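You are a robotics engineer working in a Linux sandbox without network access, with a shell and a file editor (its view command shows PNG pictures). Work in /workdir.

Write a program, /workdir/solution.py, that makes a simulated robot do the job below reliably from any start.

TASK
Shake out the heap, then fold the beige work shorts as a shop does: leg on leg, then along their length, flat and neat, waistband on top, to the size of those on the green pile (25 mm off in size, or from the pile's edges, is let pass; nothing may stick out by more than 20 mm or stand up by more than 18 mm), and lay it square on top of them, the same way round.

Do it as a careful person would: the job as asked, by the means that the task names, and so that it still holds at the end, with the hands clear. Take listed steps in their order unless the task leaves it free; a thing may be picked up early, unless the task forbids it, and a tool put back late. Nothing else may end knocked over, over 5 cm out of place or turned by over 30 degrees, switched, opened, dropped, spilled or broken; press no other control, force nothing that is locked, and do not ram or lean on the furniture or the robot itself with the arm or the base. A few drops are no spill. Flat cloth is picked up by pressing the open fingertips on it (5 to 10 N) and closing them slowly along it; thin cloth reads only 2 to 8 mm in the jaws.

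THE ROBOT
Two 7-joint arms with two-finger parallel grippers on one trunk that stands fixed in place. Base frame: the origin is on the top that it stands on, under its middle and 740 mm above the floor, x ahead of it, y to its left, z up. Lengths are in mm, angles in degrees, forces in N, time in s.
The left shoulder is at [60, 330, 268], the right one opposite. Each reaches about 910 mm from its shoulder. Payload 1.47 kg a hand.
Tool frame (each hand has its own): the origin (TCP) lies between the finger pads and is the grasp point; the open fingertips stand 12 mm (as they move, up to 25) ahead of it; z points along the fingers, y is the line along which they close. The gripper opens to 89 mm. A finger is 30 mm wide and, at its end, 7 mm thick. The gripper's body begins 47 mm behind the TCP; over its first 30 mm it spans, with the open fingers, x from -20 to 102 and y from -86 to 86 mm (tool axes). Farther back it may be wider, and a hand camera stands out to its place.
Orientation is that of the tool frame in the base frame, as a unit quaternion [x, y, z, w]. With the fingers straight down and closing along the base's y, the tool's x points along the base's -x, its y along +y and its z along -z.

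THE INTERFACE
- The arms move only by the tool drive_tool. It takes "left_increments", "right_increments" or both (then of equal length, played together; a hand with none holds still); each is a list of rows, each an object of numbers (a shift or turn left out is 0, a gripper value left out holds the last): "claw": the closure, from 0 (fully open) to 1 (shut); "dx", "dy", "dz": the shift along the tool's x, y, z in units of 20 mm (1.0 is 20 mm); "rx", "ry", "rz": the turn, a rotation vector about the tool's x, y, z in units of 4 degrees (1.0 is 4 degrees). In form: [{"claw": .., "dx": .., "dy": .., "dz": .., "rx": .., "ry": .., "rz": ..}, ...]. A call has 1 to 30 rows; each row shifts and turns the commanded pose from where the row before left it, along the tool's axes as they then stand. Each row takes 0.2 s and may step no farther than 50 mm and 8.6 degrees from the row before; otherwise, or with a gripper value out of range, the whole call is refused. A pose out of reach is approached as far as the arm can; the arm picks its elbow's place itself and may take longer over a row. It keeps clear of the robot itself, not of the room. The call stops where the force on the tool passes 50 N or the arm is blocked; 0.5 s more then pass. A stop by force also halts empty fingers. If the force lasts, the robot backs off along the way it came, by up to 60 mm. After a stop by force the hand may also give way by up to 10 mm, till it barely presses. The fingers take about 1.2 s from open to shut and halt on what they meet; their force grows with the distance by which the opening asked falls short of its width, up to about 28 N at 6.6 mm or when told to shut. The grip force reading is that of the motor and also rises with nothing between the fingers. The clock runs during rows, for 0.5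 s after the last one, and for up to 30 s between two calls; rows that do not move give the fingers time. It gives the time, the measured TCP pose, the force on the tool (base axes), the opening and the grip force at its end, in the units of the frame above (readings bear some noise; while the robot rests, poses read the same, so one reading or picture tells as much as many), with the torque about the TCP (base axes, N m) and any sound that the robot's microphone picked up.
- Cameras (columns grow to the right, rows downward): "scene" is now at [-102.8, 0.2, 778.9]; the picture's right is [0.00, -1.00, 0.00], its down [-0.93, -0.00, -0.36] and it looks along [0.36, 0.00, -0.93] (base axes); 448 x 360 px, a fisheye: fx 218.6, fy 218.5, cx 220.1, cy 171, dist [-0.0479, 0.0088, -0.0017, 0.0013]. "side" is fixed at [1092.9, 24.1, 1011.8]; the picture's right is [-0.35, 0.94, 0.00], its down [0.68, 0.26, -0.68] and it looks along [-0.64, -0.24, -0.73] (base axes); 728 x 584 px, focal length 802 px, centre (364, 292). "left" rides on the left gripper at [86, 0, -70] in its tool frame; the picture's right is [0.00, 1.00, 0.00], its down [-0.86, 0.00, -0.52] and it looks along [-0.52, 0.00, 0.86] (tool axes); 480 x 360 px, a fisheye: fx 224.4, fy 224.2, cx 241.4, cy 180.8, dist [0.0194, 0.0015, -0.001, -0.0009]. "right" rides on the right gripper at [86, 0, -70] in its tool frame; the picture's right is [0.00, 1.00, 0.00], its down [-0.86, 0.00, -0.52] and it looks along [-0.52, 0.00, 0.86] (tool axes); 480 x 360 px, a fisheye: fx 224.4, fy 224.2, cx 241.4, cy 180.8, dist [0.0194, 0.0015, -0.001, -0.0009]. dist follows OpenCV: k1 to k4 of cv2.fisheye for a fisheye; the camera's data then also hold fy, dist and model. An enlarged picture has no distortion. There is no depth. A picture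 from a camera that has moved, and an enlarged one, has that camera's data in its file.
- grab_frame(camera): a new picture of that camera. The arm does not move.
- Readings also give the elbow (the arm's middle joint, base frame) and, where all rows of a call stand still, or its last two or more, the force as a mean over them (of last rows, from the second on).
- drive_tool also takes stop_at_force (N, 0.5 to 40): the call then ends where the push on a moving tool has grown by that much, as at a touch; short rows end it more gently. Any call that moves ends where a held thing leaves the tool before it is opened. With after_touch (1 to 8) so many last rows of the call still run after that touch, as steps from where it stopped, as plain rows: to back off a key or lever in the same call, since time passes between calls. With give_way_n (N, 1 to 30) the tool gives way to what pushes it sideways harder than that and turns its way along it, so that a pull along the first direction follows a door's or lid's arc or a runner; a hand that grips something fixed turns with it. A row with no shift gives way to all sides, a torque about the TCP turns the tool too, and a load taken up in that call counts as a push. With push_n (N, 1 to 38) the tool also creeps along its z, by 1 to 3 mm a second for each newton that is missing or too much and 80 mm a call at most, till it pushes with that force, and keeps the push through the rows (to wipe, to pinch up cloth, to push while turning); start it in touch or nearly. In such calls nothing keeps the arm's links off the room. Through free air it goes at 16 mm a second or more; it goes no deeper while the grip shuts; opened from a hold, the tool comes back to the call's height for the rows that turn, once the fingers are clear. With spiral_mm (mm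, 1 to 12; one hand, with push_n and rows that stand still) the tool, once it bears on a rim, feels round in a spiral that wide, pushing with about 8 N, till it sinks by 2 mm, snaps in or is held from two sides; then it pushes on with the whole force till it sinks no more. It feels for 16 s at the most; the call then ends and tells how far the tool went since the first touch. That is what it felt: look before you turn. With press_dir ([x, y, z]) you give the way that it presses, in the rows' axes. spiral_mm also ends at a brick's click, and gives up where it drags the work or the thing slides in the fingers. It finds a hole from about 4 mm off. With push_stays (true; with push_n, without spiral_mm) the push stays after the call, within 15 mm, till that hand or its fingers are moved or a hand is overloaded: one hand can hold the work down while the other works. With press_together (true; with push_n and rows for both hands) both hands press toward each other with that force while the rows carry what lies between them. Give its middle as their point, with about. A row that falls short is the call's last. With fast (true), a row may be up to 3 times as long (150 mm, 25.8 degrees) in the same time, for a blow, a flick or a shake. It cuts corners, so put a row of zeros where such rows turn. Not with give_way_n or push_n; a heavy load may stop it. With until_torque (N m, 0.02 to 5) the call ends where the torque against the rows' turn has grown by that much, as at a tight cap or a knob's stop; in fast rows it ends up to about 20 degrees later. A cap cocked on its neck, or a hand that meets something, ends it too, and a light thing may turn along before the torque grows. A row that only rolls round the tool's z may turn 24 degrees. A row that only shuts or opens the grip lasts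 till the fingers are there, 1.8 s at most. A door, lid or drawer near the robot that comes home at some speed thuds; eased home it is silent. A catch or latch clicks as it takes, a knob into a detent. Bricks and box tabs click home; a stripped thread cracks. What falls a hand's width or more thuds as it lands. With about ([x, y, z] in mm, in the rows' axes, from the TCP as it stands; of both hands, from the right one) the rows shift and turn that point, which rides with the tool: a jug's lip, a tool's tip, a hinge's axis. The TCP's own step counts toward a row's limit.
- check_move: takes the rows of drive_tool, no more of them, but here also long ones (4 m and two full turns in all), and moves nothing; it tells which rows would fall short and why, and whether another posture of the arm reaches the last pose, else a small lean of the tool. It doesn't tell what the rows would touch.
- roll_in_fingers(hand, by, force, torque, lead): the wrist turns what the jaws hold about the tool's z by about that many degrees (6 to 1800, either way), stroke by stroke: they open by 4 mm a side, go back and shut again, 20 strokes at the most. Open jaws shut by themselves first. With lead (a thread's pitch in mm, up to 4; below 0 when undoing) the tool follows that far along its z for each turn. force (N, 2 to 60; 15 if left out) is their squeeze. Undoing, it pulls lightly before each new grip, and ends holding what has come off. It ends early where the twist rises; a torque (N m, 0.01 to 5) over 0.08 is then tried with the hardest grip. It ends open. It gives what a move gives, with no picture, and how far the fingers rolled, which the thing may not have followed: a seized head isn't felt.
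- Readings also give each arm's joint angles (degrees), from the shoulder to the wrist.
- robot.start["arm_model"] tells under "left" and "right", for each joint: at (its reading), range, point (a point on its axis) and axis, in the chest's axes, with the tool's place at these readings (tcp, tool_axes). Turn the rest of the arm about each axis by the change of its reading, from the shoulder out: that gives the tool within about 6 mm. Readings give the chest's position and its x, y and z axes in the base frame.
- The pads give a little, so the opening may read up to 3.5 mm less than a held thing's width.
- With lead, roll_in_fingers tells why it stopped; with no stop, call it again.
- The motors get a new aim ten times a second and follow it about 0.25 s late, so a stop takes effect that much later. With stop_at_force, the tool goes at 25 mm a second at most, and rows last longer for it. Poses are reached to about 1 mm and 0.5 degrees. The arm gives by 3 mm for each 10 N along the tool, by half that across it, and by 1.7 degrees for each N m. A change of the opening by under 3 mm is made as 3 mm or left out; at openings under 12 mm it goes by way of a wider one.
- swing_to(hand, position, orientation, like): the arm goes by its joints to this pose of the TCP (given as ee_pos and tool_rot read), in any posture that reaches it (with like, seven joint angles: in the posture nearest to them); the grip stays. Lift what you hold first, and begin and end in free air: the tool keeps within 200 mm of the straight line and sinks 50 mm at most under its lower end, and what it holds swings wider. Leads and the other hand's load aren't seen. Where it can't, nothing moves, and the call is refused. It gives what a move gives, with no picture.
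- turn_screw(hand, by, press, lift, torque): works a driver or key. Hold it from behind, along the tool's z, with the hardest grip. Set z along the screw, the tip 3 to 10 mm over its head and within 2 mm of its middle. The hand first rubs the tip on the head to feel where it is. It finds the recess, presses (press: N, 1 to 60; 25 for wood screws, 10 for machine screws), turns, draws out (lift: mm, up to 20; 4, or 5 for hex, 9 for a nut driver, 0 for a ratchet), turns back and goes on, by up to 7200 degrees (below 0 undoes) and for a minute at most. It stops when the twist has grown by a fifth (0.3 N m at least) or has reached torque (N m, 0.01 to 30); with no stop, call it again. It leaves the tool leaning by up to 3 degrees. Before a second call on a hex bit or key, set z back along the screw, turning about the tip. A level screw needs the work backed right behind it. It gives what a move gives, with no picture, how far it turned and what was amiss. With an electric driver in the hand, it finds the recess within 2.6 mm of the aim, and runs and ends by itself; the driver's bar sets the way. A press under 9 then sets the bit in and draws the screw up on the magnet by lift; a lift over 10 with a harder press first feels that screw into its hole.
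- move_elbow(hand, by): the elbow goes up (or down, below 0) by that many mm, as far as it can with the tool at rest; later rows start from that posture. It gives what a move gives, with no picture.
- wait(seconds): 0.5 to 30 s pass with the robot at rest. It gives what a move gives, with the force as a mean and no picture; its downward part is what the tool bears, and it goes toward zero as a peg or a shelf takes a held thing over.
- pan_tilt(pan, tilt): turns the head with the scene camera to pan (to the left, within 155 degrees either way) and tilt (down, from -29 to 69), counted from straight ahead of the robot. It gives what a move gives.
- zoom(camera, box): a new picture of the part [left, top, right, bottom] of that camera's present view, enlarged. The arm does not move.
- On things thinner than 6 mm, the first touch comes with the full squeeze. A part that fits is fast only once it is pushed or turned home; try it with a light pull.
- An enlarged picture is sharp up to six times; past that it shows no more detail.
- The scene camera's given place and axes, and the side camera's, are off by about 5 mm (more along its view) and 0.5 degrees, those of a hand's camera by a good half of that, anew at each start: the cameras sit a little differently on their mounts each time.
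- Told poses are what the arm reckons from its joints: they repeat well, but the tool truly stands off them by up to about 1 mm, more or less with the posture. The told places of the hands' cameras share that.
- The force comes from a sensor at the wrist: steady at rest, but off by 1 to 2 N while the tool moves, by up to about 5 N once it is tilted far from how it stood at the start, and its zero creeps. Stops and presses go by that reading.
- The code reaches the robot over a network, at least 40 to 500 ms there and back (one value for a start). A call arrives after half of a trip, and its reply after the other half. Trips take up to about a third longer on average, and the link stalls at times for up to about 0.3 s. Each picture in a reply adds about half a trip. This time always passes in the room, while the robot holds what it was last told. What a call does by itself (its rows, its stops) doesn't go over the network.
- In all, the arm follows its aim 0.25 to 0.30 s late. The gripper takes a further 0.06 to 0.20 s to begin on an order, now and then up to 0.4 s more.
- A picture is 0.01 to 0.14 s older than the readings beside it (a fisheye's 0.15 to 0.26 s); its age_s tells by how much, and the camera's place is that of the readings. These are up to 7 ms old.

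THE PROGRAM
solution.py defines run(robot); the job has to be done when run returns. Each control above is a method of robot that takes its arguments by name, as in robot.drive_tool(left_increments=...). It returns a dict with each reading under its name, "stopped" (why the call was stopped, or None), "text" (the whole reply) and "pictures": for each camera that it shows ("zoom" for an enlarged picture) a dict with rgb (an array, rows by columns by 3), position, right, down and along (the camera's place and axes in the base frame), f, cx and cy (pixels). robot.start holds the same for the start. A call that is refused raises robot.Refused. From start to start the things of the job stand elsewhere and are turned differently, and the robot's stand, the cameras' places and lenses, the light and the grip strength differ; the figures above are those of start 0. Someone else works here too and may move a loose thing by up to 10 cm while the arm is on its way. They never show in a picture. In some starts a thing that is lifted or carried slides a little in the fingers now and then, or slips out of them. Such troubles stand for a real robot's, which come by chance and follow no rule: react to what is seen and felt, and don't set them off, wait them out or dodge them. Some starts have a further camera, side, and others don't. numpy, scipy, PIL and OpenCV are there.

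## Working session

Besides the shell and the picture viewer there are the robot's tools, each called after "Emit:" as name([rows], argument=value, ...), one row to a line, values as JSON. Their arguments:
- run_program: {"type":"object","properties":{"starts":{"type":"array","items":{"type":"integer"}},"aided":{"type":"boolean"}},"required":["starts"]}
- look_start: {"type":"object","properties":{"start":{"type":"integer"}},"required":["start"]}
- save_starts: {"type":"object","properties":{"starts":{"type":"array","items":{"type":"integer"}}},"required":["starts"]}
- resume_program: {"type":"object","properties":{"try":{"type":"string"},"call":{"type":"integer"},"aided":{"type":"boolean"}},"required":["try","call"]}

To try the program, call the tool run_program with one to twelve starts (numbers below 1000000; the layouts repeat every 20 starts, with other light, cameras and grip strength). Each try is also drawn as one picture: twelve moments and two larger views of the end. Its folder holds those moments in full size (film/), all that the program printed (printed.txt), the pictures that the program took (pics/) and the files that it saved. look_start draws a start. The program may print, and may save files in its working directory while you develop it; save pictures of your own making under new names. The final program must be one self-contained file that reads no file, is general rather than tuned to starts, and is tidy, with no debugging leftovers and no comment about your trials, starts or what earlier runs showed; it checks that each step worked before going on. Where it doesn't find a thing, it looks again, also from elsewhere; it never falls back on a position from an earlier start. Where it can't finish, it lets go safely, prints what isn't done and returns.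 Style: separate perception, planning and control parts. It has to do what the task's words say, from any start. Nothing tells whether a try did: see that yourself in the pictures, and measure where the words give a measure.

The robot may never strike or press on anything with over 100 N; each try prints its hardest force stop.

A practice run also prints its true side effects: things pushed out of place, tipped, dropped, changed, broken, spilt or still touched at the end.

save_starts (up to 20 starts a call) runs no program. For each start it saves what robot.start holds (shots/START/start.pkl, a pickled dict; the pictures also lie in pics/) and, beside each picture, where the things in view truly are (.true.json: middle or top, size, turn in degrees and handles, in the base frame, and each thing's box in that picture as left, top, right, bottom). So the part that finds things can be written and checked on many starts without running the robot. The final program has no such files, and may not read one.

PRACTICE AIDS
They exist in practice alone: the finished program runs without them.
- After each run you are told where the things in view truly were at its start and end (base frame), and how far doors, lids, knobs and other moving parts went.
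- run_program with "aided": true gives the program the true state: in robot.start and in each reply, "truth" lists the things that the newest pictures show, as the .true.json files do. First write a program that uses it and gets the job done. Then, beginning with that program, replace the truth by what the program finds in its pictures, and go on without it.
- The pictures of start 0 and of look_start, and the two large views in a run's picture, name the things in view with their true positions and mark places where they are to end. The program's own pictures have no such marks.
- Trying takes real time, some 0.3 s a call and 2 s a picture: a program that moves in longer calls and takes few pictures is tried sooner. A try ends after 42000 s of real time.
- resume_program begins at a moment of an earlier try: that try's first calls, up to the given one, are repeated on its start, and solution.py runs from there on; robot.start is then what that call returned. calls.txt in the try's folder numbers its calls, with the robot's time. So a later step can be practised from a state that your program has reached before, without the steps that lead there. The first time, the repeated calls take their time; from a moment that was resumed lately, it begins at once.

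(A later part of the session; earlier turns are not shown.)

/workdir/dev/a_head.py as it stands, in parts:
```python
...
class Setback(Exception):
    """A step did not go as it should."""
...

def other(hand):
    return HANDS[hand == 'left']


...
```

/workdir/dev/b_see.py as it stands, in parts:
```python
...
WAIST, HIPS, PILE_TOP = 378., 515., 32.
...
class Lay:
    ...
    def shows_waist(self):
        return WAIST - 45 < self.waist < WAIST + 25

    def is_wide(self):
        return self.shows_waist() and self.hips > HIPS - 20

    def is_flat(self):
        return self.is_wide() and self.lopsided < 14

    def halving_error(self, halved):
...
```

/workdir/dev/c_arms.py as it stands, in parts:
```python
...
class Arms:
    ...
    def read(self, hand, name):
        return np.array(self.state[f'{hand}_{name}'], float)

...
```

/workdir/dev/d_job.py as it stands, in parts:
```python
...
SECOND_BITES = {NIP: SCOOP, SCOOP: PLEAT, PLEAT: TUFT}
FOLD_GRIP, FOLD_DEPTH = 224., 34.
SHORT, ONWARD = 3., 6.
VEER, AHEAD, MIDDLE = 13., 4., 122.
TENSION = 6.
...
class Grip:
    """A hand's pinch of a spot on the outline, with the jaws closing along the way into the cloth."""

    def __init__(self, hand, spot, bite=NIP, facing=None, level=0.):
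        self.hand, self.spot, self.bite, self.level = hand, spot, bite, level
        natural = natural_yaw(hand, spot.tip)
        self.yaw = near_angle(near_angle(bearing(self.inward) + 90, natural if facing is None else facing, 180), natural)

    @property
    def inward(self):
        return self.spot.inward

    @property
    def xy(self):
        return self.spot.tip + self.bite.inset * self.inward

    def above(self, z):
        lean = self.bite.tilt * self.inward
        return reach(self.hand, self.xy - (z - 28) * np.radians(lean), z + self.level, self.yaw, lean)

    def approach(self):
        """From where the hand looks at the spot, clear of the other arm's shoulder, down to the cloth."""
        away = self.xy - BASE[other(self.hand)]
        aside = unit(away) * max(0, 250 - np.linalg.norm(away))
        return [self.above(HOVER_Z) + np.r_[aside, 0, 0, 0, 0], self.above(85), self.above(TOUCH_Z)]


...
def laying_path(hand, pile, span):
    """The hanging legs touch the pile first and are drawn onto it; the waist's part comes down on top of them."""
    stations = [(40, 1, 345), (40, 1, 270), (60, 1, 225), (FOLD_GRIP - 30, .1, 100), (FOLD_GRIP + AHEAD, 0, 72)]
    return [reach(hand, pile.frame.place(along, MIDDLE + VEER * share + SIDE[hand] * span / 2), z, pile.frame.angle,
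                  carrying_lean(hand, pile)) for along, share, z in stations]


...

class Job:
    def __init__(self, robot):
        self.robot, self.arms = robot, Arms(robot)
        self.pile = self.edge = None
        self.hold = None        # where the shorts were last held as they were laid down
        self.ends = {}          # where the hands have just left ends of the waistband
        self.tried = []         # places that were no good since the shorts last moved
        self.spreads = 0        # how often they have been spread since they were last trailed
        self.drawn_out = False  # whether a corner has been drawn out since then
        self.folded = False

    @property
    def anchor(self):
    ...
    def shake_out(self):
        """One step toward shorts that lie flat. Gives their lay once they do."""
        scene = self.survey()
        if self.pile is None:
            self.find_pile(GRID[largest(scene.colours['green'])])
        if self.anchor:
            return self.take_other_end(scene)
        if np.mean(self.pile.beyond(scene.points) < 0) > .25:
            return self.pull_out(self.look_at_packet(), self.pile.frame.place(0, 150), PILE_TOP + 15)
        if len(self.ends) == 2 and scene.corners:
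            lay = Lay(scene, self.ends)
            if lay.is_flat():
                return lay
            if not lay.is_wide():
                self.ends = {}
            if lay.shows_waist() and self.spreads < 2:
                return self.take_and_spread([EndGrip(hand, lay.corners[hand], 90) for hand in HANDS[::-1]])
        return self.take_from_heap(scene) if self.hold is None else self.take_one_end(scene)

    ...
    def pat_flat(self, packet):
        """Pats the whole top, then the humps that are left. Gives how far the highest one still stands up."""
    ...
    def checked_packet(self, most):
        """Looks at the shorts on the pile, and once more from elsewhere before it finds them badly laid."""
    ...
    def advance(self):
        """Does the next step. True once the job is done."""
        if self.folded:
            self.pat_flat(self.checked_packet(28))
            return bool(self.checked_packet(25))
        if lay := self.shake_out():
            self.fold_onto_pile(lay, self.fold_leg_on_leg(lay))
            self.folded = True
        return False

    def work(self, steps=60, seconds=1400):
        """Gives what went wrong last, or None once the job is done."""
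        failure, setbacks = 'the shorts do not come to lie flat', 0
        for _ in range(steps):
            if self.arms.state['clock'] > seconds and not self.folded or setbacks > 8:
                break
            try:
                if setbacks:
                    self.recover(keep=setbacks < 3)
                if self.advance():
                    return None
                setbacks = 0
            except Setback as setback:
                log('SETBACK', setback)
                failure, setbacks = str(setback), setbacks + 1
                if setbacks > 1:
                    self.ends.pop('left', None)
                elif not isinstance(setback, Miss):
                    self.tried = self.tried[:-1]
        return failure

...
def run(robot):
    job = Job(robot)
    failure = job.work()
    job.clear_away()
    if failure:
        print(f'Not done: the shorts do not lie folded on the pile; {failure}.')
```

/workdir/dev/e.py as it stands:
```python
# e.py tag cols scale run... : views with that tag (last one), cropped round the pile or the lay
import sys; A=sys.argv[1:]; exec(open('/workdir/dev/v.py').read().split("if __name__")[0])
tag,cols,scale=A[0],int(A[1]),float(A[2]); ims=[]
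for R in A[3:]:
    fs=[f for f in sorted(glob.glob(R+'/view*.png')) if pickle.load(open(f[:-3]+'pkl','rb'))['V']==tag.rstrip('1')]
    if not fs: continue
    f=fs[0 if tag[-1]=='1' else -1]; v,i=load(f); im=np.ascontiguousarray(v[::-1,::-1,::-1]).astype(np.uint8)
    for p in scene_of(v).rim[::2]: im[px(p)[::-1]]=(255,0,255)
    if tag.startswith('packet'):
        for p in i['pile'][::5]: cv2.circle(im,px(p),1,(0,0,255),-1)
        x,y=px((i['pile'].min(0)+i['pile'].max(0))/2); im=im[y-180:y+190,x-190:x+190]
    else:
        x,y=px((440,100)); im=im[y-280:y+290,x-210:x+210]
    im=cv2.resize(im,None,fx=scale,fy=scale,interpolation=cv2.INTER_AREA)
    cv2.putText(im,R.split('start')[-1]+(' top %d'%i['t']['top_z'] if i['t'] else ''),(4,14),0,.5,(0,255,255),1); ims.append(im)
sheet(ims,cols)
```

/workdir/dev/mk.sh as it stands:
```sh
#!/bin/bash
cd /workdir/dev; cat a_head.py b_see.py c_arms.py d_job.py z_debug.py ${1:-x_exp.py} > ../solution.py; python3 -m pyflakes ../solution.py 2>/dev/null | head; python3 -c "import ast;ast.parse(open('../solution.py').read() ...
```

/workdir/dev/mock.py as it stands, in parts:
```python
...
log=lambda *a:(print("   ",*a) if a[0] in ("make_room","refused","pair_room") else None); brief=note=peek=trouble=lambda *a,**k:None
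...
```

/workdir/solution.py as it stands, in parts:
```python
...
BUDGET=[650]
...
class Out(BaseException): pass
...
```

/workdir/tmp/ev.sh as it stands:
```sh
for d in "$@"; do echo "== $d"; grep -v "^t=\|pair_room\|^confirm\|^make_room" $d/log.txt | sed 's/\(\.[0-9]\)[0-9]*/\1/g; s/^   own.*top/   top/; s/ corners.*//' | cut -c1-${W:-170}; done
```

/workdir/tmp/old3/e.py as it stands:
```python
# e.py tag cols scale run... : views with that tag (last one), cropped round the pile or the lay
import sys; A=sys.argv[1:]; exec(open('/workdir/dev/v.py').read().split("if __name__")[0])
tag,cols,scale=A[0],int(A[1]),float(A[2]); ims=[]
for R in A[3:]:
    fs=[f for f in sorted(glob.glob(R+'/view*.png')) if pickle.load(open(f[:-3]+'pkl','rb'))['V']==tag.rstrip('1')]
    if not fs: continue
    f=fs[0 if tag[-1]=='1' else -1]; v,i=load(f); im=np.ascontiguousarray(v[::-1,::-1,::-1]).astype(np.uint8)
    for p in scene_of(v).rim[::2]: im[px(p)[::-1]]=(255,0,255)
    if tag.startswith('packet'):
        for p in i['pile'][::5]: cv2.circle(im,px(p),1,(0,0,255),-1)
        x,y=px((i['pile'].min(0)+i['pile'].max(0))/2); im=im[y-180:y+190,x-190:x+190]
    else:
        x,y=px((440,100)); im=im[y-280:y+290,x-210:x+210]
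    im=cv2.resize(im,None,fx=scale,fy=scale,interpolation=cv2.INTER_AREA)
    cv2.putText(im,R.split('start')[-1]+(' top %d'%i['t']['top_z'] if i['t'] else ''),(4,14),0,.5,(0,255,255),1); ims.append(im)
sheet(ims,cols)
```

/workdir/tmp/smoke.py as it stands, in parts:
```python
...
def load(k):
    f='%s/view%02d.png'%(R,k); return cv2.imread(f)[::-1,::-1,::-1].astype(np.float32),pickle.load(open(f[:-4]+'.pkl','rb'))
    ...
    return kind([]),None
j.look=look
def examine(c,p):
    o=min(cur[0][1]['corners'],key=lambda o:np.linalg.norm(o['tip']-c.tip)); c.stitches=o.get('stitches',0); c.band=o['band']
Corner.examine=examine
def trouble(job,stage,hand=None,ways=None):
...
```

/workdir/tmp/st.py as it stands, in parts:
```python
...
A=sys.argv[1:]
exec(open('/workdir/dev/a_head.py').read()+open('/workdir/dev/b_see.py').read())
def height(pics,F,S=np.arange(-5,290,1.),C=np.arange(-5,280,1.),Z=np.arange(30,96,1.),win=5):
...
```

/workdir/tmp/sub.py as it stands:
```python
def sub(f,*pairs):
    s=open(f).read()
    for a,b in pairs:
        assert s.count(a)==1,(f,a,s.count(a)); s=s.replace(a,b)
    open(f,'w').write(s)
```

```bash
cd /workdir; for s in 101 105; do sh tmp/ev.sh runs/037_start$s | tail -7; done; sh tmp/ev.sh runs/037_start108 runs/037_start106 | grep -v "  top"; python3 dev/v.py 2 0.6 $(ls runs/037_start101/view*.png | tail -1) $(ls runs/037_start105/view*.png | tail -1)
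```

```text
VIEW 16 survey t=595 h[ 402 -448] w8 a97 -[ 497 -350] w1 a132 A[347 -82] w23 a92
   top 82.0
eases [346.5 -81.6] [('right', 18, 35), ('left', 18, 35)]
trail right averted 180
VIEW 17 survey t=637 -[565 -28] w29 a120 -[466 160] w2 a110 -[328 141] w1 a90
   top 71.0
OUT OF BUDGET
VIEW 12 survey t=573 -[ 328 -344] w2 a125 A[509 152] w50 a108 -[359  22] w0 a138 B[ 399 -102] w5 a138 -[ 289 -273] w10 a102
   top 46.0
eases [508.5 151.8] [('left', 1, 35), ('right', 1, 35)]
trail left facing 0
VIEW 13 survey t=633 -[ 542 -106] w1 a130 h[608 -87] w3 a75
   top 46.0
OUT OF BUDGET
== runs/037_start108
VARY {'hang': 1}
VIEW 1 survey t=8 B[ 367 -234] w15 a98 -[ 441 -330] w2 a90 -[ 473 -343] w1 a132 -[ 583 -300] w15 a115 -[ 615 -172] w22 a116 -[ 582 -129] w6 a97 -[ 545 -106] w4 a125 A[392
pile [369.2 251.1] 2.0 [ -0.7  -1.2 280.3 309.5]
first right [ 378.  -232.8] 97.8 7.8 ease 35.0 35.0
trail right facing 0
DROP hang right
SETBACK the right hand has lost the shorts
VIEW 2 survey t=59 -[ 346 -185] w8 a131 -[ 433 -214] w19 a83 -[ 485 -222] w2 a130 -[ 517 -230] w5 a117 -[563 -95] w1 a114 -[429  14] w12 a108 -[313 -51] w3 a111
eases [ 432.9 -214.3] [('right', 22, 35), ('left', 22, 35)]
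trail right averted 180
VIEW 3 survey t=100 -[ 561 -111] w1 a131 -[622 152] w2 a139 -[320 -69] w19 a109
far ends [-16.9 -59.6   9.9]
second [319.5 -68.5] 258.5
span 278.0
trail right averted 250
VIEW 4 survey t=147 -[ 517 -224] w2 a139 -[609  55] w13 a105 -[529  97] w4 a128 -[329 -26] w3 a133
far ends [-85.7 -20.9 -33.  -13.8]
trail right averted 0
SETBACK the right hand has lost the shorts
VIEW 5 survey t=162 -[ 310 -212] w1 a112 -[ 369 -262] w2 a95 -[ 456 -276] w4 a127 -[559  14] w10 a100 -[503  21] w4 a104 -[421 -12] w38 a120
eases [420.7 -12.5] [('left', -3, 35), ('right', -3, 35)]
trail left averted 180
VIEW 6 survey t=210 h[542 -74] w8 a116
far ends [-8.8]
trail left averted 250
VIEW 7 survey t=237 -[ 367 -221] w16 a129 -[ 490 -152] w2 a98 -[507 -85] w4 a116 -[565  19] w25 a71
far ends [-22.1 -16.9  -7.    6.3]
second [564.8  18.5] 325.1
span 315.6
trail left averted 0
VIEW 8 survey t=292 h[ 325 -273] w1 a121 -[ 476 -170] w9 a134 -[521  39] w2 a109 -[442  89] w39 a106
far ends [-39.3 -24.1  -8.8 -17.7]
trail left averted 150
VIEW 9 survey t=321 -[585 -69] w1 a128
far ends [-22.8]
far tip
eases [ 554.4 -181.7] [('right', 36, 35), ('left', 36, 28)]
trail right
VIEW 10 survey t=371 -[ 289 -382] w2 a122 -[ 395 -394] w6 a100 -[ 464 -357] w1 a105 -[ 498 -329] w1 a130 -[577 -84] w0 a124 -[519 120] w1 a132 h[481 129] w1 a100 -[422  3
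far tip
eases [499.6 127.8] [('left', -11, 35), ('right', -11, 35)]
trail left
VIEW 11 survey t=426 -[ 374 -263] w1 a131 -[ 524 -241] w2 a125 -[532 -99] w15 a127 -[537 -40] w2 a132 -[299 247] w1 a112 -[192 224] w1 a127
far tip
eases [ 506.4 -260.6] [('right', 25, 35), ('left', 25, -13)]
trail right
VIEW 12 survey t=475 -[ 297 -383] w1 a132 -[576 -29] w22 a103 h[450 122] w1 a91 -[309 -20] w2 a95 -[ 335 -132] w1 a131
eases [575.8 -28.9] [('left', -114, 35), ('right', 66, 35)]
trail left facing 0
VIEW 13 survey t=517 B[ 289 -132] w23 a110 -[ 355 -163] w6 a90 -[ 390 -193] w19 a121 -[ 442 -199] w1 a120 -[ 612 -130] w5 a89
far ends [ 16.8   6.5  -0.9 -14.7 -29.8]
second [ 289.5 -132.3] 324.2
span 327.9
VIEW 14 survey t=568 B[ 240 -236] w11 a106 -[235 120] w3 a133
lay [235.4 119.6] [ 239.6 -236. ] 355.5 [237.5 -58.2] 1.6 6.8 481.3
span 334.3
VIEW 15 survey t=634 B[ 242 -238] w9 a125 -[232 125] w2 a133
OUT OF BUDGET
== runs/037_start106
VARY {'F1': 'right'}
VIEW 1 survey t=8 -[ 388 -280] w1 a85 -[ 530 -304] w20 a110 -[ 608 -208] w15 a116 -[ 598 -156] w2 a93 -[ 574 -118] w3 a122 A[444 -38] w0 a132 -[376 -80] w14 a115 B[ 361 -
pile [329.4 244.6] 3.5 [ -0.9  -0.9 277.8 306.7]
first right [ 371.9 -163.2] 74.0 -15.9 ease 35.0 35.0
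trail right facing 0
VIEW 2 survey t=72 -[ 550 -272] w0 a112 -[570  28] w6 a133 -[541 213] w2 a98 -[428 201] w1 a87 A[322 -85] w34 a104
far ends [-25.9 -28.4 -50.7 -42.9  16.6]
second [321.7 -84.9] 265.9
span 359.8
VIEW 3 survey t=138 B[ 238 -251] w33 a134 A[239 111] w19 a79
lay [239.4 111.3] [ 237.5 -251.5] 362.7 [238.4 -78.1] -0.2 5.8 515.0
FLAT t=138
F1
DROP F1 right
SETBACK the right hand has lost the shorts
trail left averted 180
VIEW 4 survey t=205 A[ 321 -159] w24 a93 -[ 377 -191] w3 a109 -[ 425 -212] w0 a109 -[ 579 -197] w8 a99 -[ 592 -134] w1 a121 h[580 -87] w0 a92
far ends [ 18.1  -1.5 -11.  -33.6 -31.6 -17.1]
second [ 321.4 -158.6] 343.1
MISS [('right', Bite(opening=32.0, inset=11.0, sweep=0.0, tilt=0.0, thickness=1.0), array(0.))]
MISS [('right', Bite(opening=32.0, inset=10.0, sweep=10.0, tilt=5.0, thickness=1.0), array(0.))]
span 375.5
VIEW 5 survey t=302 -[ 275 -279] w3 a103 -[ 498 -338] w0 a101 -[ 583 -232] w0 a104 -[643 -95] w1 a95 B[220 118] w50 a124
lay [219.7 117.8] [ 274.8 -279.5] 401.0 [246.9 -70.9] 1.8 94.2 497.7
span 404.9
trail right averted 180
VIEW 6 survey t=368 -[602 150] w0 a76 h[471 107] w2 a93
far ends [-47.6 -14. ]
trail right averted 250
VIEW 7 survey t=396 h[500 139] w1 a98 -[365   5] w33 a115
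far ends [-36.3   6.7]
second [365.1   5.4] 323.7
span 364.9
SETBACK the right hand has lost the shorts
trail left averted 180
VIEW 8 survey t=462 h[ 531 -117] w1 a86
far ends [-14.3]
trail left averted 250
VIEW 9 survey t=490 h[276 -51] w3 a96 -[ 324 -134] w0 a107 -[514   5] w1 a88 -[472  28] w0 a123
far ends [-11.7  -6.   -7.7 -18. ]
trail left averted 0
VIEW 10 survey t=524 -[282 -59] w0 a112 -[488 -81] w3 a132 -[515 -20] w0 a122
far ends [-13.9 -12.3 -11.3]
trail left averted 150
VIEW 11 survey t=556 -[ 309 -115] w0 a129 A[ 369 -165] w0 a132 h[ 517 -120] w1 a84 -[499 -61] w0 a97 -[525  60] w0 a112
far ends [-14.2 -16.  -13.1  -5.9 -11.8]
far tip
eases [ 514.1 -123.6] [('right', 66, 35), ('left', -114, 35)]
trail right
VIEW 12 survey t=611 -[ 327 -344] w18 a134 -[ 426 -369] w4 a119 -[ 499 -339] w1 a107 -[ 506 -188] w1 a118 -[612  -6] w0 a126 h[588 116] w0 a123 -[557 137] w2 a87 -[384  3
far tip
eases [559.2 137.1] [('left', -9, 35), ('right', -9, 35)]
trail left
VIEW 13 survey t=666 -[ 327 -221] w0 a127 -[ 360 -226] w21 a130 A[ 397 -193] w4 a97 B[458  28] w19 a112 h[354 198] w3 a58 -[264 261] w4 a118 -[229 250] w8 a97
OUT OF BUDGET
```

View /workdir/tmp/m.png

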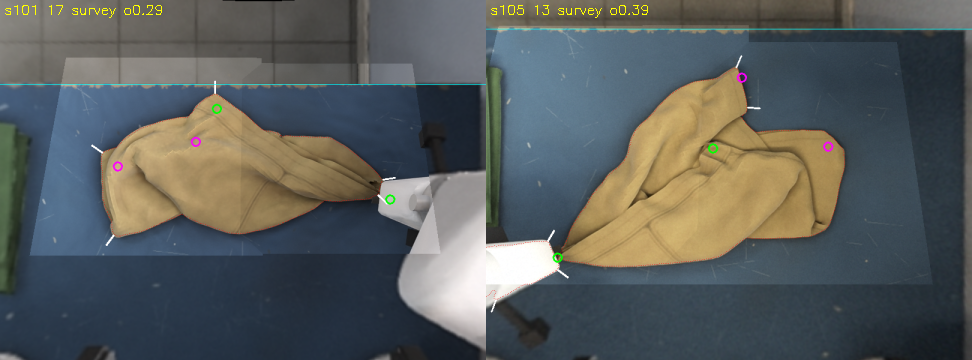

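```bash
cd /workdir; python3 dev/e.py packet1 4 1 runs/037_start{101,102,105,110,112,113,114,116}
```

```text
(no output)
```

View /workdir/tmp/m.png

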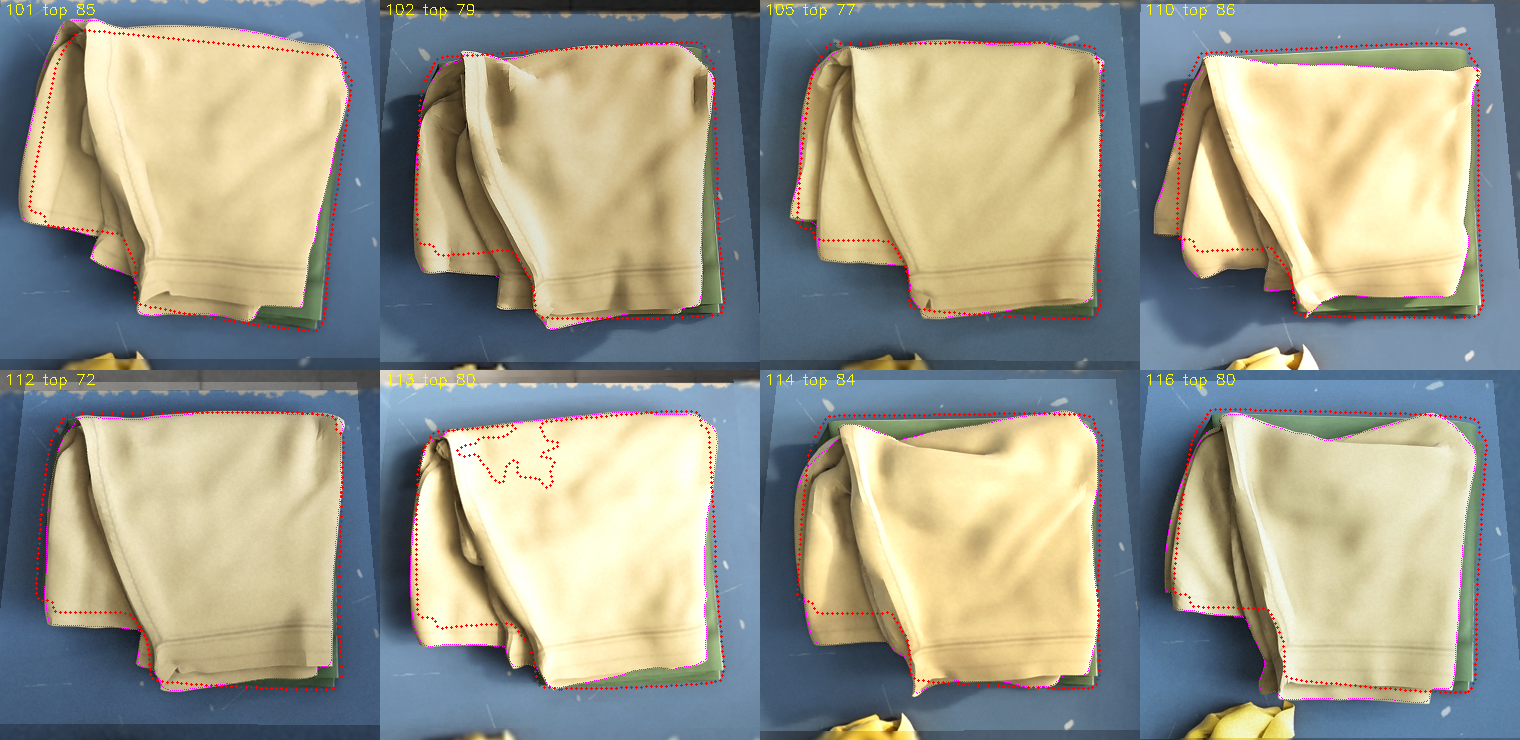

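```bash
cd /workdir; cat tmp/sub.py; cat > tmp/e1.py <<'EOF'
exec(open('/workdir/tmp/sub.py').read())
sub('/workdir/dev/a_head.py',('''def other(hand):''','''class Flaw(Exception):
    """The shorts lie folded on the pile, but not as they should."""


def other(hand):'''))
sub('/workdir/dev/b_see.py',('''    def is_wide(self):
        return self.shows_waist() and self.hips > HIPS - 20

    def is_flat(self):
        return self.is_wide() and self.lopsided < 14
''','''    def is_wide(self, leeway=1.):
        return self.shows_waist() and self.hips > HIPS - 20 * leeway

    def is_flat(self, leeway):
        return self.is_wide(leeway) and self.lopsided < 10 + 4 * leeway
'''))
sub('/workdir/dev/d_job.py',
('FOLD_GRIP, FOLD_DEPTH = 224., 34.','FOLD_GRIP, FOLD_DEPTH = 232., 34.'),
('VEER, AHEAD, MIDDLE = 13., 4., 122.','VEER, LAID_AT, MIDDLE = 13., 228., 122.'),
('(FOLD_GRIP - 30, .1, 100), (FOLD_GRIP + AHEAD, 0, 72)','(LAID_AT - 34, .1, 100), (LAID_AT, 0, 72)'),
('''            if lay.is_flat():''','''            if lay.is_flat(leeway=np.interp(self.clock, (.4 * PATIENCE, .8 * PATIENCE), (1, 2))):'''),
('''    @property
    def anchor(self):''','''    @property
    def clock(self):
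        return self.arms.state['clock']

    @property
    def anchor(self):'''),
('''        self.folded = False
        raise Setback(f'the folded shorts are {packet.misfit:.0f} mm off the edges or the size of the pile')
''','''        raise Flaw(f'the folded shorts are {packet.misfit:.0f} mm off the edges or the size of the pile')

    def finish(self):
        rise = self.pat_flat(self.checked_packet(MOST_MISFIT + 2))
        misfit = self.checked_packet(MOST_MISFIT).misfit
        if rise > MOST_RISE + 2:
            raise Flaw(f'the folded shorts stand up by {rise:.0f} mm')
        print(f'The shorts lie folded on the pile, {misfit:.0f} mm off its edges or size at most, and stand up by {rise:.0f} mm.')
'''),
('''            self.pat_flat(self.checked_packet(28))
            return bool(self.checked_packet(25))
''','''            self.finish()
            return True
'''),
('def work(self, steps=60, seconds=1400):','def work(self, steps=60):'),
("if self.arms.state['clock'] > seconds and not self.folded","if self.clock > PATIENCE and not self.folded"),
('''                setbacks = 0
            except Setback as setback:''','''                setbacks = 0
            except Flaw as flaw:
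                log('FLAW', flaw)
                self.folded = False
                if self.clock > .75 * PATIENCE:
                    return str(flaw)
            except Setback as setback:'''),
('''class Job:
''','''MOST_MISFIT, MOST_RISE = 25., 18.
PATIENCE = 1400.  # seconds after which no new attempt to lay the shorts flat is begun


class Job:
'''),
("print(f'Not done: the shorts do not lie folded on the pile; {failure}.')","print(f'Not done: the shorts do not lie neatly folded on the pile; {failure}.')"),
)
EOF
python3 tmp/e1.py
cat > dev/strip.py <<'EOF'
import re,sys,ast
src=''.join(open('/workdir/dev/'+f).read() for f in ('a_head.py','b_see.py','c_arms.py','d_job.py'))
out=[l for l in src.splitlines() if not re.match(r'\s*(log|note|peek|trouble)\(',l) and not l.endswith('# debug')]
text='\n'.join(out)+'\n'; ast.parse(text)
open(sys.argv[1] if len(sys.argv)>1 else '/workdir/solution.py','w').write(text); print(len(out),'lines; longest',max(map(len,out)))
EOF
python3 dev/strip.py tmp/clean.py; python3 tmp/undef.py tmp/clean.py; cat dev/mock.py
```

```text
def sub(f,*pairs):
    s=open(f).read()
    for a,b in pairs:
        assert s.count(a)==1,(f,a,s.count(a)); s=s.replace(a,b)
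    open(f,'w').write(s)
1401 lines; longest 131
unused globals ['run']
unused members []
unknown members []
import sys,pickle,copy,types
src=''.join(open('/workdir/dev/'+f).read() for f in ('a_head.py','b_see.py','c_arms.py','d_job.py')); exec(src)
np.set_printoptions(precision=0,suppress=True,linewidth=220)
S=pickle.load(open('/workdir/shots/3/start.pkl','rb'))
log=lambda *a:(print("   ",*a) if a[0] in ("make_room","refused","pair_room") else None); brief=note=peek=trouble=lambda *a,**k:None
class Mock:
    class Refused(Exception): pass
    def __init__(s):
        s.ch={h:Chain(h,S) for h in HANDS}; s.q={h:s.ch[h].best_posture([PARK[h]])[0] for h in HANDS}; s.start=dict(S); s.start.update(s.rep()); s.reset()
    def reset(s): s.worst={h:(999,None) for h in HANDS}; s.miss=(0,None); s.gap=(999,None)
    def rep(s,st=None):
        r=dict(stopped=st,clock=0)
        for h in HANDS:
            t,R,_,_=s.ch[h].forward(s.q[h]); r.update({h+'_ee_pos':t,h+'_tool_rot':Rot.from_matrix(R).as_quat(),h+'_joint angles':s.q[h],h+'_width':4.5,h+'_grasp_force':28,h+'_contact_force':[0,0,0]})
        return r
    def note(s):
        b={h:s.ch[h].body(s.q[h]) for h in HANDS}; T=[s.ch[h].forward(s.q[h])[0].round().tolist() for h in HANDS]
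        g=min(cdist(b['left'][0],b['right'][0]).min()-100,cdist(b['left'][1],b['right'][0]).min()-55,cdist(b['left'][0],b['right'][1]).min()-55,cdist(b['left'][1],b['right'][1]).min()-15)
        if g<s.gap[0]: s.gap=(round(g),T)
        for h,t in zip(HANDS,T):
            r=s.ch[h].room(s.q[h])
            if r<s.worst[h][0]: s.worst[h]=(round(r),t,s.q[h].round().astype(int).tolist())
    def swing_to(s,hand,position,orientation,like):
        if hand in s.job.arms.holding: print('    swing holding',hand,np.round(position),(np.array(like)-s.q[hand]).round())
        s.q[hand]=np.array(like); s.note(); return s.rep()
    def wait(s,**k): return s.rep()
    def zoom(s,**k): return s.rep()
    def grab_frame(s,**k): return s.rep()
    def drive_tool(s,**k):
        cur={h:list(s.ch[h].forward(s.q[h])[:2]) for h in HANDS}; hs=[h for h in HANDS if h+'_increments' in k]
        for i in range(len(k[hs[0]+'_increments'])):
            for h in hs:
                r=k[h+'_increments'][i]; d=np.array([r.get(n,0) for n in ('dx','dy','dz')])*20; w=np.array([r.get(n,0) for n in ('rx','ry','rz')])*4
                f=3 if k.get('fast') else 1; assert np.linalg.norm(d)<=50*f and np.linalg.norm(w)<=8.6*f,(d,w)
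                cur[h][0]=cur[h][0]+cur[h][1]@d; cur[h][1]=cur[h][1]@Rot.from_rotvec(w,degrees=True).as_matrix()
                s.q[h],m=s.ch[h].solve(s.q[h],pose_of(cur[h][0],Rot.from_matrix(cur[h][1]).as_quat(),0),12)
                if m>s.miss[0]: s.miss=(round(m),h,cur[h][0].round().tolist())
            s.note()
            if 'stop_at_force' in k and len(hs)==1 and cur['left'][0][1]-cur['right'][0][1]>(345 if cur['left'][0][2]>450 else 200) and cur['left'][0][2]>300: return s.rep('as was asked')
        return s.rep()
    def report(s,tag): print(tag,'L',s.worst['left'] if s.worst['left'][0]<25 else s.worst['left'][0],'R',s.worst['right'] if s.worst['right'][0]<25 else s.worst['right'][0],'gap',s.gap if s.gap[0]<30 else s.gap[0],'miss',s.miss if s.miss[0]>1 else 0); s.reset()
def fake_scene(poly,E):
    m=np.zeros(GRID.shape[:2],np.uint8); cv2.fillPoly(m,[(np.array(poly)-ORIGIN)[:,::-1].astype(np.int32)],1); m=(m>0)&(GRID[...,0]<E+10)
    return types.SimpleNamespace(cloth=m,rim=outline(m),edge=E)

def corner(tip,inw,band=1):
    c=Corner.__new__(Corner); Spot.__init__(c,np.array(tip,float),heading(inw)); c.band=band*left_of(c.inward); c.stitches=12; c.angle=93; return c
def make(E,po,ang):
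    r=Mock(); j=Job(r); r.job=j; j.edge=E; j.confirm=lambda g:None
    F=Frame(np.array(po,float),ang); rim=np.array([F.place(a,b) for a in (0,270) for b in (0,300)])
    j.pile=types.SimpleNamespace(frame=F,points=rim,rim=rim,extent=F.extent(rim)); return r,j
def attempt(r,tag,f):
    try: f()
    except Setback as e: tag+=' SETBACK %s'%e
    r.report(tag)
def goto(j,hand,place): j.park(other(hand)); j.arms.begin(hand,[viewpoint(place)])
```

```bash
cd /workdir; cat > tmp/e2.py <<'EOF'
exec(open('/workdir/tmp/sub.py').read())
sub('/workdir/tmp/smoke.py',("j.look=look\n","""j.look=look
ST=[p for t in 'abc' for p in pickle.load(open('/workdir/runs/047_start102/stereo_%s.pkl'%t,'rb'))[0]]
box_over=lambda *a:'st'; j.picture=lambda h:None; j.enlarge=lambda h,b:ST.pop(0) if b=='st' else None; keep_stereo=lambda *a:None
"""))
EOF
python3 tmp/e2.py; grep "^VIEW" runs/037_start102/log.txt | cut -c1-40; time python3 tmp/smoke.py runs/037_start102 1,3,4,5,6,7 2>&1 | tail -40
```

```text
VIEW 1 survey t=8 B[ 232 -305] w8 a92 -[
VIEW 2 survey t=55 -[ 175 -197] w2 a96 -
VIEW 3 survey t=92 B[ 306 -141] w17 a113
VIEW 4 survey t=148 -[551 -27] w1 a116 -
VIEW 5 survey t=207 B[ 212 -225] w13 a12
VIEW 6 half t=262
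VIEW 7 packet t=310
VIEW 8 packet t=392
VIEW 1
   pile [257. 253.] 4.0 [ -2.  -1. 284. 319.]
   first right [ 243. -302.] 103.91051195128222 13.910511951282205 ease -97.51510969480391 35.0
VIEW 3
   first left [336. -30.] -181.9360838542422 -91.93608385424221 ease 35.0 35.0
   trail left facing 0
VIEW 4
   far ends [-32. -35. -28.  -8.  -5. -10. -13. -52.  13.]
   second [266. -91.] 284.7803518342894
   span 340.76899067718705
VIEW 5
   lay [224. 136.] [ 212. -225.] 360.9717716031826 [218. -52.] -2.9301148322713004 8.406275 511.63177031502124
   F1
   pile [257. 253.] 4.0 [ -2.  -1. 284. 319.]
VIEW 6
   F2 [array([449., -68.]), array([462., 191.])]
   span 212.55882937811643
VIEW 7
   errors near right far left strayed [ 0. 13. -6.  0.  0.] 12.849095655630938
   relief known 0.77 flat 52 rise 24.0
   relief known 0.81 flat 50 rise 17.0
   relief known 0.83 flat 49 rise 13.9
out of views
end L (23, [461.0, 430.0, 109.0], [73, -1, -87, 139, -1, 41, 81]) R 29 gap 46 miss 0
real	0m18.024s
user	0m18.105s
sys	0m0.224s
```

```bash
cd /workdir; cp dev/x_exp.py dev/x_exp037.py; cat > dev/x_exp.py <<'EOF'
def vary(): BUDGET[0]=480
def trouble(*a,**k): pass
_shake=Job.shake_out
def shake_out(job):
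    lay=_shake(job)
    if lay:
        log('FLAT t=%.0f'%job.clock)
        if job.clock>380: raise Out()
    return lay
Job.shake_out=shake_out
_fin=Job.finish
def fin(job): _fin(job); log('DONE t=%.0f'%job.clock)
Job.finish=fin
EOF
dev/mk.sh; python3 tmp/undef.py solution.py; python3 tmp/k9.py 7 1 12 2>&1 | tail -30; tar czf bak/dev051.tgz dev
```

```text
unused globals ['START', 'peek']
unused members []
unknown members []
== 7 (np.float64(670.0), (336.3, 228.5), 1.0, (365.6, -322.1), 30.961359251394555)
[('facing', 135, array([ 259., -246.,   40.,  135.,  -13.,   -5.])), ('averted', 45, array([253.,  96.,  40.,  45.,   0.,  -0.]))]
    pair_room [70. 14. 70.] {'left': array([ 50., -30.,   0., 153.,   0.,  57.,  95.]), 'right': array([   3.,  -59.,   18.,  166.,   16.,   72., -128.])}
respread L 112 R (10, [624.0, -258.0, 81.0], [-14, 31, 25, 103, -17, 49, -92]) gap 165 miss 0
first left averted L 93 R 49 gap 227 miss 0
    make_room left -24.0 88.21394638369065
    swing holding left [355.  44. 400.] [ 41.   4. -34.   0.  -8.  -1.   8.]
  turn 250 L 88 R 49 gap 227 miss 0
    look L 88 R 71 gap 284 miss 0
  turn 0 L 88 R 49 gap 181 miss 0
    look L 88 R 71 gap 287 miss 0
Traceback (most recent call last):
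  File "/workdir/tmp/k9.py", line 26, in <module>
    attempt(r,'  short spread',lambda:j.take_other_end(scn([A],[480,-50]))); g.trails=3
    ~~~~~~~^^^^^^^^^^^^^^^^^^^^^^^^^^^^^^^^^^^^^^^^^^^^^^^^^^^^^^^^^^^^^^^^
  File "<string>", line 53, in attempt
  File "/workdir/tmp/k9.py", line 26, in <lambda>
    attempt(r,'  short spread',lambda:j.take_other_end(scn([A],[480,-50]))); g.trails=3
                                      ~~~~~~~~~~~~~~~~^^^^^^^^^^^^^^^^^^^^
  File "<string>", line 1228, in take_other_end
AttributeError: 'Corner' object has no attribute 'free_edges'
```

```bash
cd /workdir; sed -i 's/c.stitches=12; c.angle=93; return c/c.stitches=12; c.angle=93; c.free_edges=[]; return c/' dev/mock.py; python3 tmp/k9.py 7 1 12 2>&1 | grep -v "make_room\|swing holding\|look" | cut -c1-200 | tail -40
```

```text
  turn 0 L 148 R 32 gap 175 miss 0
  short spread L 97 R (-8, [380.0, -345.0, 200.0], [-37, -33, 31, 147, 18, 63, -173]) gap 103 miss 0
  turn 150 L 145 R 25 gap 247 miss 0
  spread L 86 R 41 gap 128 miss 0
     None {'left': array([214., 166.]), 'right': array([ 214., -196.])}
drag right L 148 R 69 gap 203 miss 0
== 12 (np.float64(580.0), (262.7, 289.7), -1.0, (309.6, -306.9), 27.088168072198464)
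[('facing', 135, array([ 218., -183.,   40.,  135.,  -10.,  -10.])), ('averted', 45, array([216., 154.,  40.,  45.,  -6.,   7.]))]
    pair_room [70. 24. 70.] {'left': array([ 48., -49.,   0., 164.,   0.,  65.,  93.]), 'right': array([  10.,  -63.,   29.,  165.,   26.,   76., -118.])}
respread L 79 R (14, [597.0, -196.0, 86.0], [-17, 31, 35, 107, -22, 50, -81]) gap 144 miss 0
first left averted L 88 R 49 gap 193 miss 0
  turn 250 L 37 R 49 gap 193 miss 0
  turn 0 L 88 R 49 gap 170 miss 0
  short spread L 52 R 49 gap 100 miss 0
  turn 150 L 86 R 49 gap 182 miss 0
  spread L 86 R 27 gap 159 miss 0
     None {'left': array([214., 166.]), 'right': array([ 214., -196.])}
first left facing L 89 R 49 gap 170 miss 0
  turn 90 L 33 R 49 gap 175 miss 0
  turn 180 L 78 R 49 gap 193 miss 0
  short spread L 33 R 49 gap 44 miss 0
  turn 30 L 66 R 49 gap 145 miss 0
  spread L (24, [479.0, 164.0, 549.0], [-73, -4, 90, 65, 4, 105, -91]) R 27 gap 130 miss 0
     None {'left': array([214., 166.]), 'right': array([ 214., -196.])}
drag left L 88 R 49 gap 175 miss 0
first right facing L 148 R 39 gap 190 miss 0
  turn 90 L 148 R 32 gap 218 miss 0
  turn 180 L 148 R 65 gap 257 miss 0
  short spread L 108 R 64 gap 45 miss 0
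  turn 30 L 145 R 43 gap 233 miss 0
  spread L 87 R 36 gap 144 miss 0
     None {'left': array([214., 166.]), 'right': array([ 214., -196.])}
first right averted L 148 R 54 gap 249 miss 0
  turn 250 L 148 R 32 gap 234 miss 0
  turn 0 L 148 R 32 gap 190 miss 0
  short spread L 97 R (-1, [380.0, -345.0, 200.0], [-35, -32, 30, 147, 17, 62, -172]) gap 103 miss 0
  turn 150 L 145 R 27 gap 261 miss 0
  spread L 87 R 39 gap 129 miss 0
     None {'left': array([214., 166.]), 'right': array([ 214., -196.])}
drag right L 148 R 68 gap 218 miss 0
```

Emit:
run_program(starts=[120,123,135,137,138,139], aided=true)

```text
start 120: the program ran to its end; ended at 358 s after 187 calls; force stops 0; side effects: none; picture: runs/051_start120/film.png
truly, at the start (base frame, mm): beige work shorts middle [409.0, -185.0, 30.0], its own corners (two of the hem, then the upper outer ends) [[458.0, -198.0, 1.0], [464.0, -87.0, 1.0], [350.0, -54.0, 4.0], [312.0, -192.0, 3.0]], the middle of its top edge [394.0, -102.0, 1.0], 19% lying open
truly, at the end (base frame, mm): beige work shorts middle [467.0, 476.0, 41.0], its own corners (two of the hem, then the upper outer ends) [[412.0, 616.0, 34.0], [377.0, 634.0, 43.0], [340.0, 549.0, 39.0], [320.0, 500.0, 41.0]], the middle of its top edge [342.0, 370.0, 34.0], 31% lying open; folded green shorts middle [455.0, 492.0, 24.0], turned 93.0 degrees; duster middle [216.0, 553.0, 19.0], its own corners [[312.0, 488.0, 34.0], [230.0, 561.0, 1.0], [246.0, 602.0, 25.0], [134.0, 445.0, 2.0]], 29% lying open; folded green shorts middle [463.0, 492.0, 8.0], turned 90.0 degrees
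The shorts lie folded on the pile, 9 mm off its edges or size at most, and stand up by 9 mm.

start 123: the program ran to its end; ended at 526 s after 256 calls; force stops 0; side effects: none; picture: runs/051_start123/film.png
truly, at the start (base frame, mm): beige work shorts middle [380.0, -256.0, 30.0], its own corners (two of the hem, then the upper outer ends) [[428.0, -271.0, 1.0], [439.0, -160.0, 1.0], [328.0, -122.0, 4.0], [282.0, -258.0, 3.0]], the middle of its top edge [369.0, -172.0, 1.0], 19% lying open
truly, at the end (base frame, mm): beige work shorts middle [395.0, 395.0, 42.0], its own corners (two of the hem, then the upper outer ends) [[326.0, 536.0, 34.0], [295.0, 524.0, 45.0], [252.0, 447.0, 36.0], [257.0, 427.0, 48.0]], the middle of its top edge [281.0, 268.0, 34.0], 31% lying open; folded green shorts middle [384.0, 418.0, 24.0], turned 95.0 degrees; folded green shorts middle [391.0, 418.0, 8.0], turned 92.0 degrees; duster middle [116.0, 554.0, 19.0], its own corners [[198.0, 500.0, 4.0], [130.0, 561.0, 1.0], [146.0, 603.0, 25.0], [34.0, 445.0, 2.0]], 28% lying open

start 135: the program ran to its end; ended at 434 s after 195 calls; force stops 0; side effects: none; picture: runs/051_start135/film.png
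truly, at the start (base frame, mm): beige work shorts middle [312.0, -196.0, 30.0], its own corners (two of the hem, then the upper outer ends) [[361.0, -200.0, 1.0], [346.0, -89.0, 1.0], [228.0, -79.0, 4.0], [217.0, -222.0, 3.0]], the middle of its top edge [280.0, -118.0, 1.0], 19% lying open
truly, at the end (base frame, mm): beige work shorts middle [379.0, 487.0, 42.0], its own corners (two of the hem, then the upper outer ends) [[316.0, 619.0, 34.0], [269.0, 622.0, 37.0], [257.0, 548.0, 47.0], [231.0, 499.0, 44.0]], the middle of its top edge [265.0, 368.0, 34.0], 32% lying open; folded green shorts middle [372.0, 500.0, 24.0], turned 100.0 degrees; folded green shorts middle [378.0, 496.0, 8.0], turned 98.0 degrees; duster middle [116.0, 553.0, 18.0], its own corners [[206.0, 498.0, 6.0], [130.0, 561.0, 1.0], [146.0, 603.0, 25.0], [34.0, 445.0, 2.0]], 29% lying open
The shorts lie folded on the pile, 16 mm off its edges or size at most, and stand up by 13 mm.

start 137: the program ran to its end; ended at 510 s after 302 calls; force stops 0; side effects: work shorts is still touched; picture: runs/051_start137/film.png
truly, at the start (base frame, mm): beige work shorts middle [336.0, -176.0, 30.0], its own corners (two of the hem, then the upper outer ends) [[385.0, -187.0, 1.0], [385.0, -75.0, 1.0], [270.0, -48.0, 4.0], [239.0, -189.0, 3.0]], the middle of its top edge [316.0, -94.0, 1.0], 19% lying open
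truly, at the end (base frame, mm): beige work shorts middle [415.0, -164.0, 28.0], its own corners (two of the hem, then the upper outer ends) [[484.0, -124.0, 2.0], [441.0, -131.0, 14.0], [460.0, -15.0, 48.0], [406.0, -64.0, 3.0]], the middle of its top edge [321.0, -83.0, 1.0], 22% lying open

start 138: the program ran to its end; ended at 425 s after 203 calls; force stops 0; side effects: none; picture: runs/051_start138/film.png
truly, at the start (base frame, mm): beige work shorts middle [362.0, -274.0, 30.0], its own corners (two of the hem, then the upper outer ends) [[405.0, -300.0, 1.0], [442.0, -195.0, 1.0], [342.0, -132.0, 4.0], [267.0, -254.0, 3.0]], the middle of its top edge [371.0, -190.0, 1.0], 19% lying open
truly, at the end (base frame, mm): beige work shorts middle [407.0, 430.0, 42.0], its own corners (two of the hem, then the upper outer ends) [[340.0, 575.0, 34.0], [300.0, 560.0, 45.0], [300.0, 494.0, 41.0], [267.0, 455.0, 44.0]], the middle of its top edge [297.0, 310.0, 34.0], 31% lying open; folded green shorts middle [388.0, 445.0, 24.0], turned 97.0 degrees; folded green shorts middle [394.0, 443.0, 8.0], turned 95.0 degrees; duster middle [116.0, 554.0, 19.0], its own corners [[198.0, 500.0, 4.0], [130.0, 561.0, 1.0], [146.0, 603.0, 25.0], [34.0, 445.0, 2.0]], 28% lying open
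The shorts lie folded on the pile, 7 mm off its edges or size at most, and stand up by 12 mm.

start 139: the program ran to its end; ended at 500 s after 265 calls; force stops 0; side effects: none; picture: runs/051_start139/film.png
truly, at the start (base frame, mm): beige work shorts middle [321.0, -200.0, 30.0], its own corners (two of the hem, then the upper outer ends) [[369.0, -187.0, 1.0], [320.0, -87.0, 1.0], [205.0, -114.0, 4.0], [239.0, -254.0, 3.0]], the middle of its top edge [267.0, -135.0, 1.0], 19% lying open
truly, at the end (base frame, mm): beige work shorts middle [404.0, 407.0, 42.0], its own corners (two of the hem, then the upper outer ends) [[324.0, 552.0, 34.0], [297.0, 530.0, 48.0], [279.0, 445.0, 34.0], [258.0, 431.0, 43.0]], the middle of its top edge [297.0, 260.0, 35.0], 31% lying open; folded green shorts middle [390.0, 433.0, 24.0], turned 97.0 degrees; folded green shorts middle [397.0, 431.0, 8.0], turned 95.0 degrees; duster middle [116.0, 554.0, 19.0], its own corners [[198.0, 500.0, 4.0], [130.0, 561.0, 1.0], [146.0, 603.0, 25.0], [34.0, 445.0, 2.0]], 28% lying open
```

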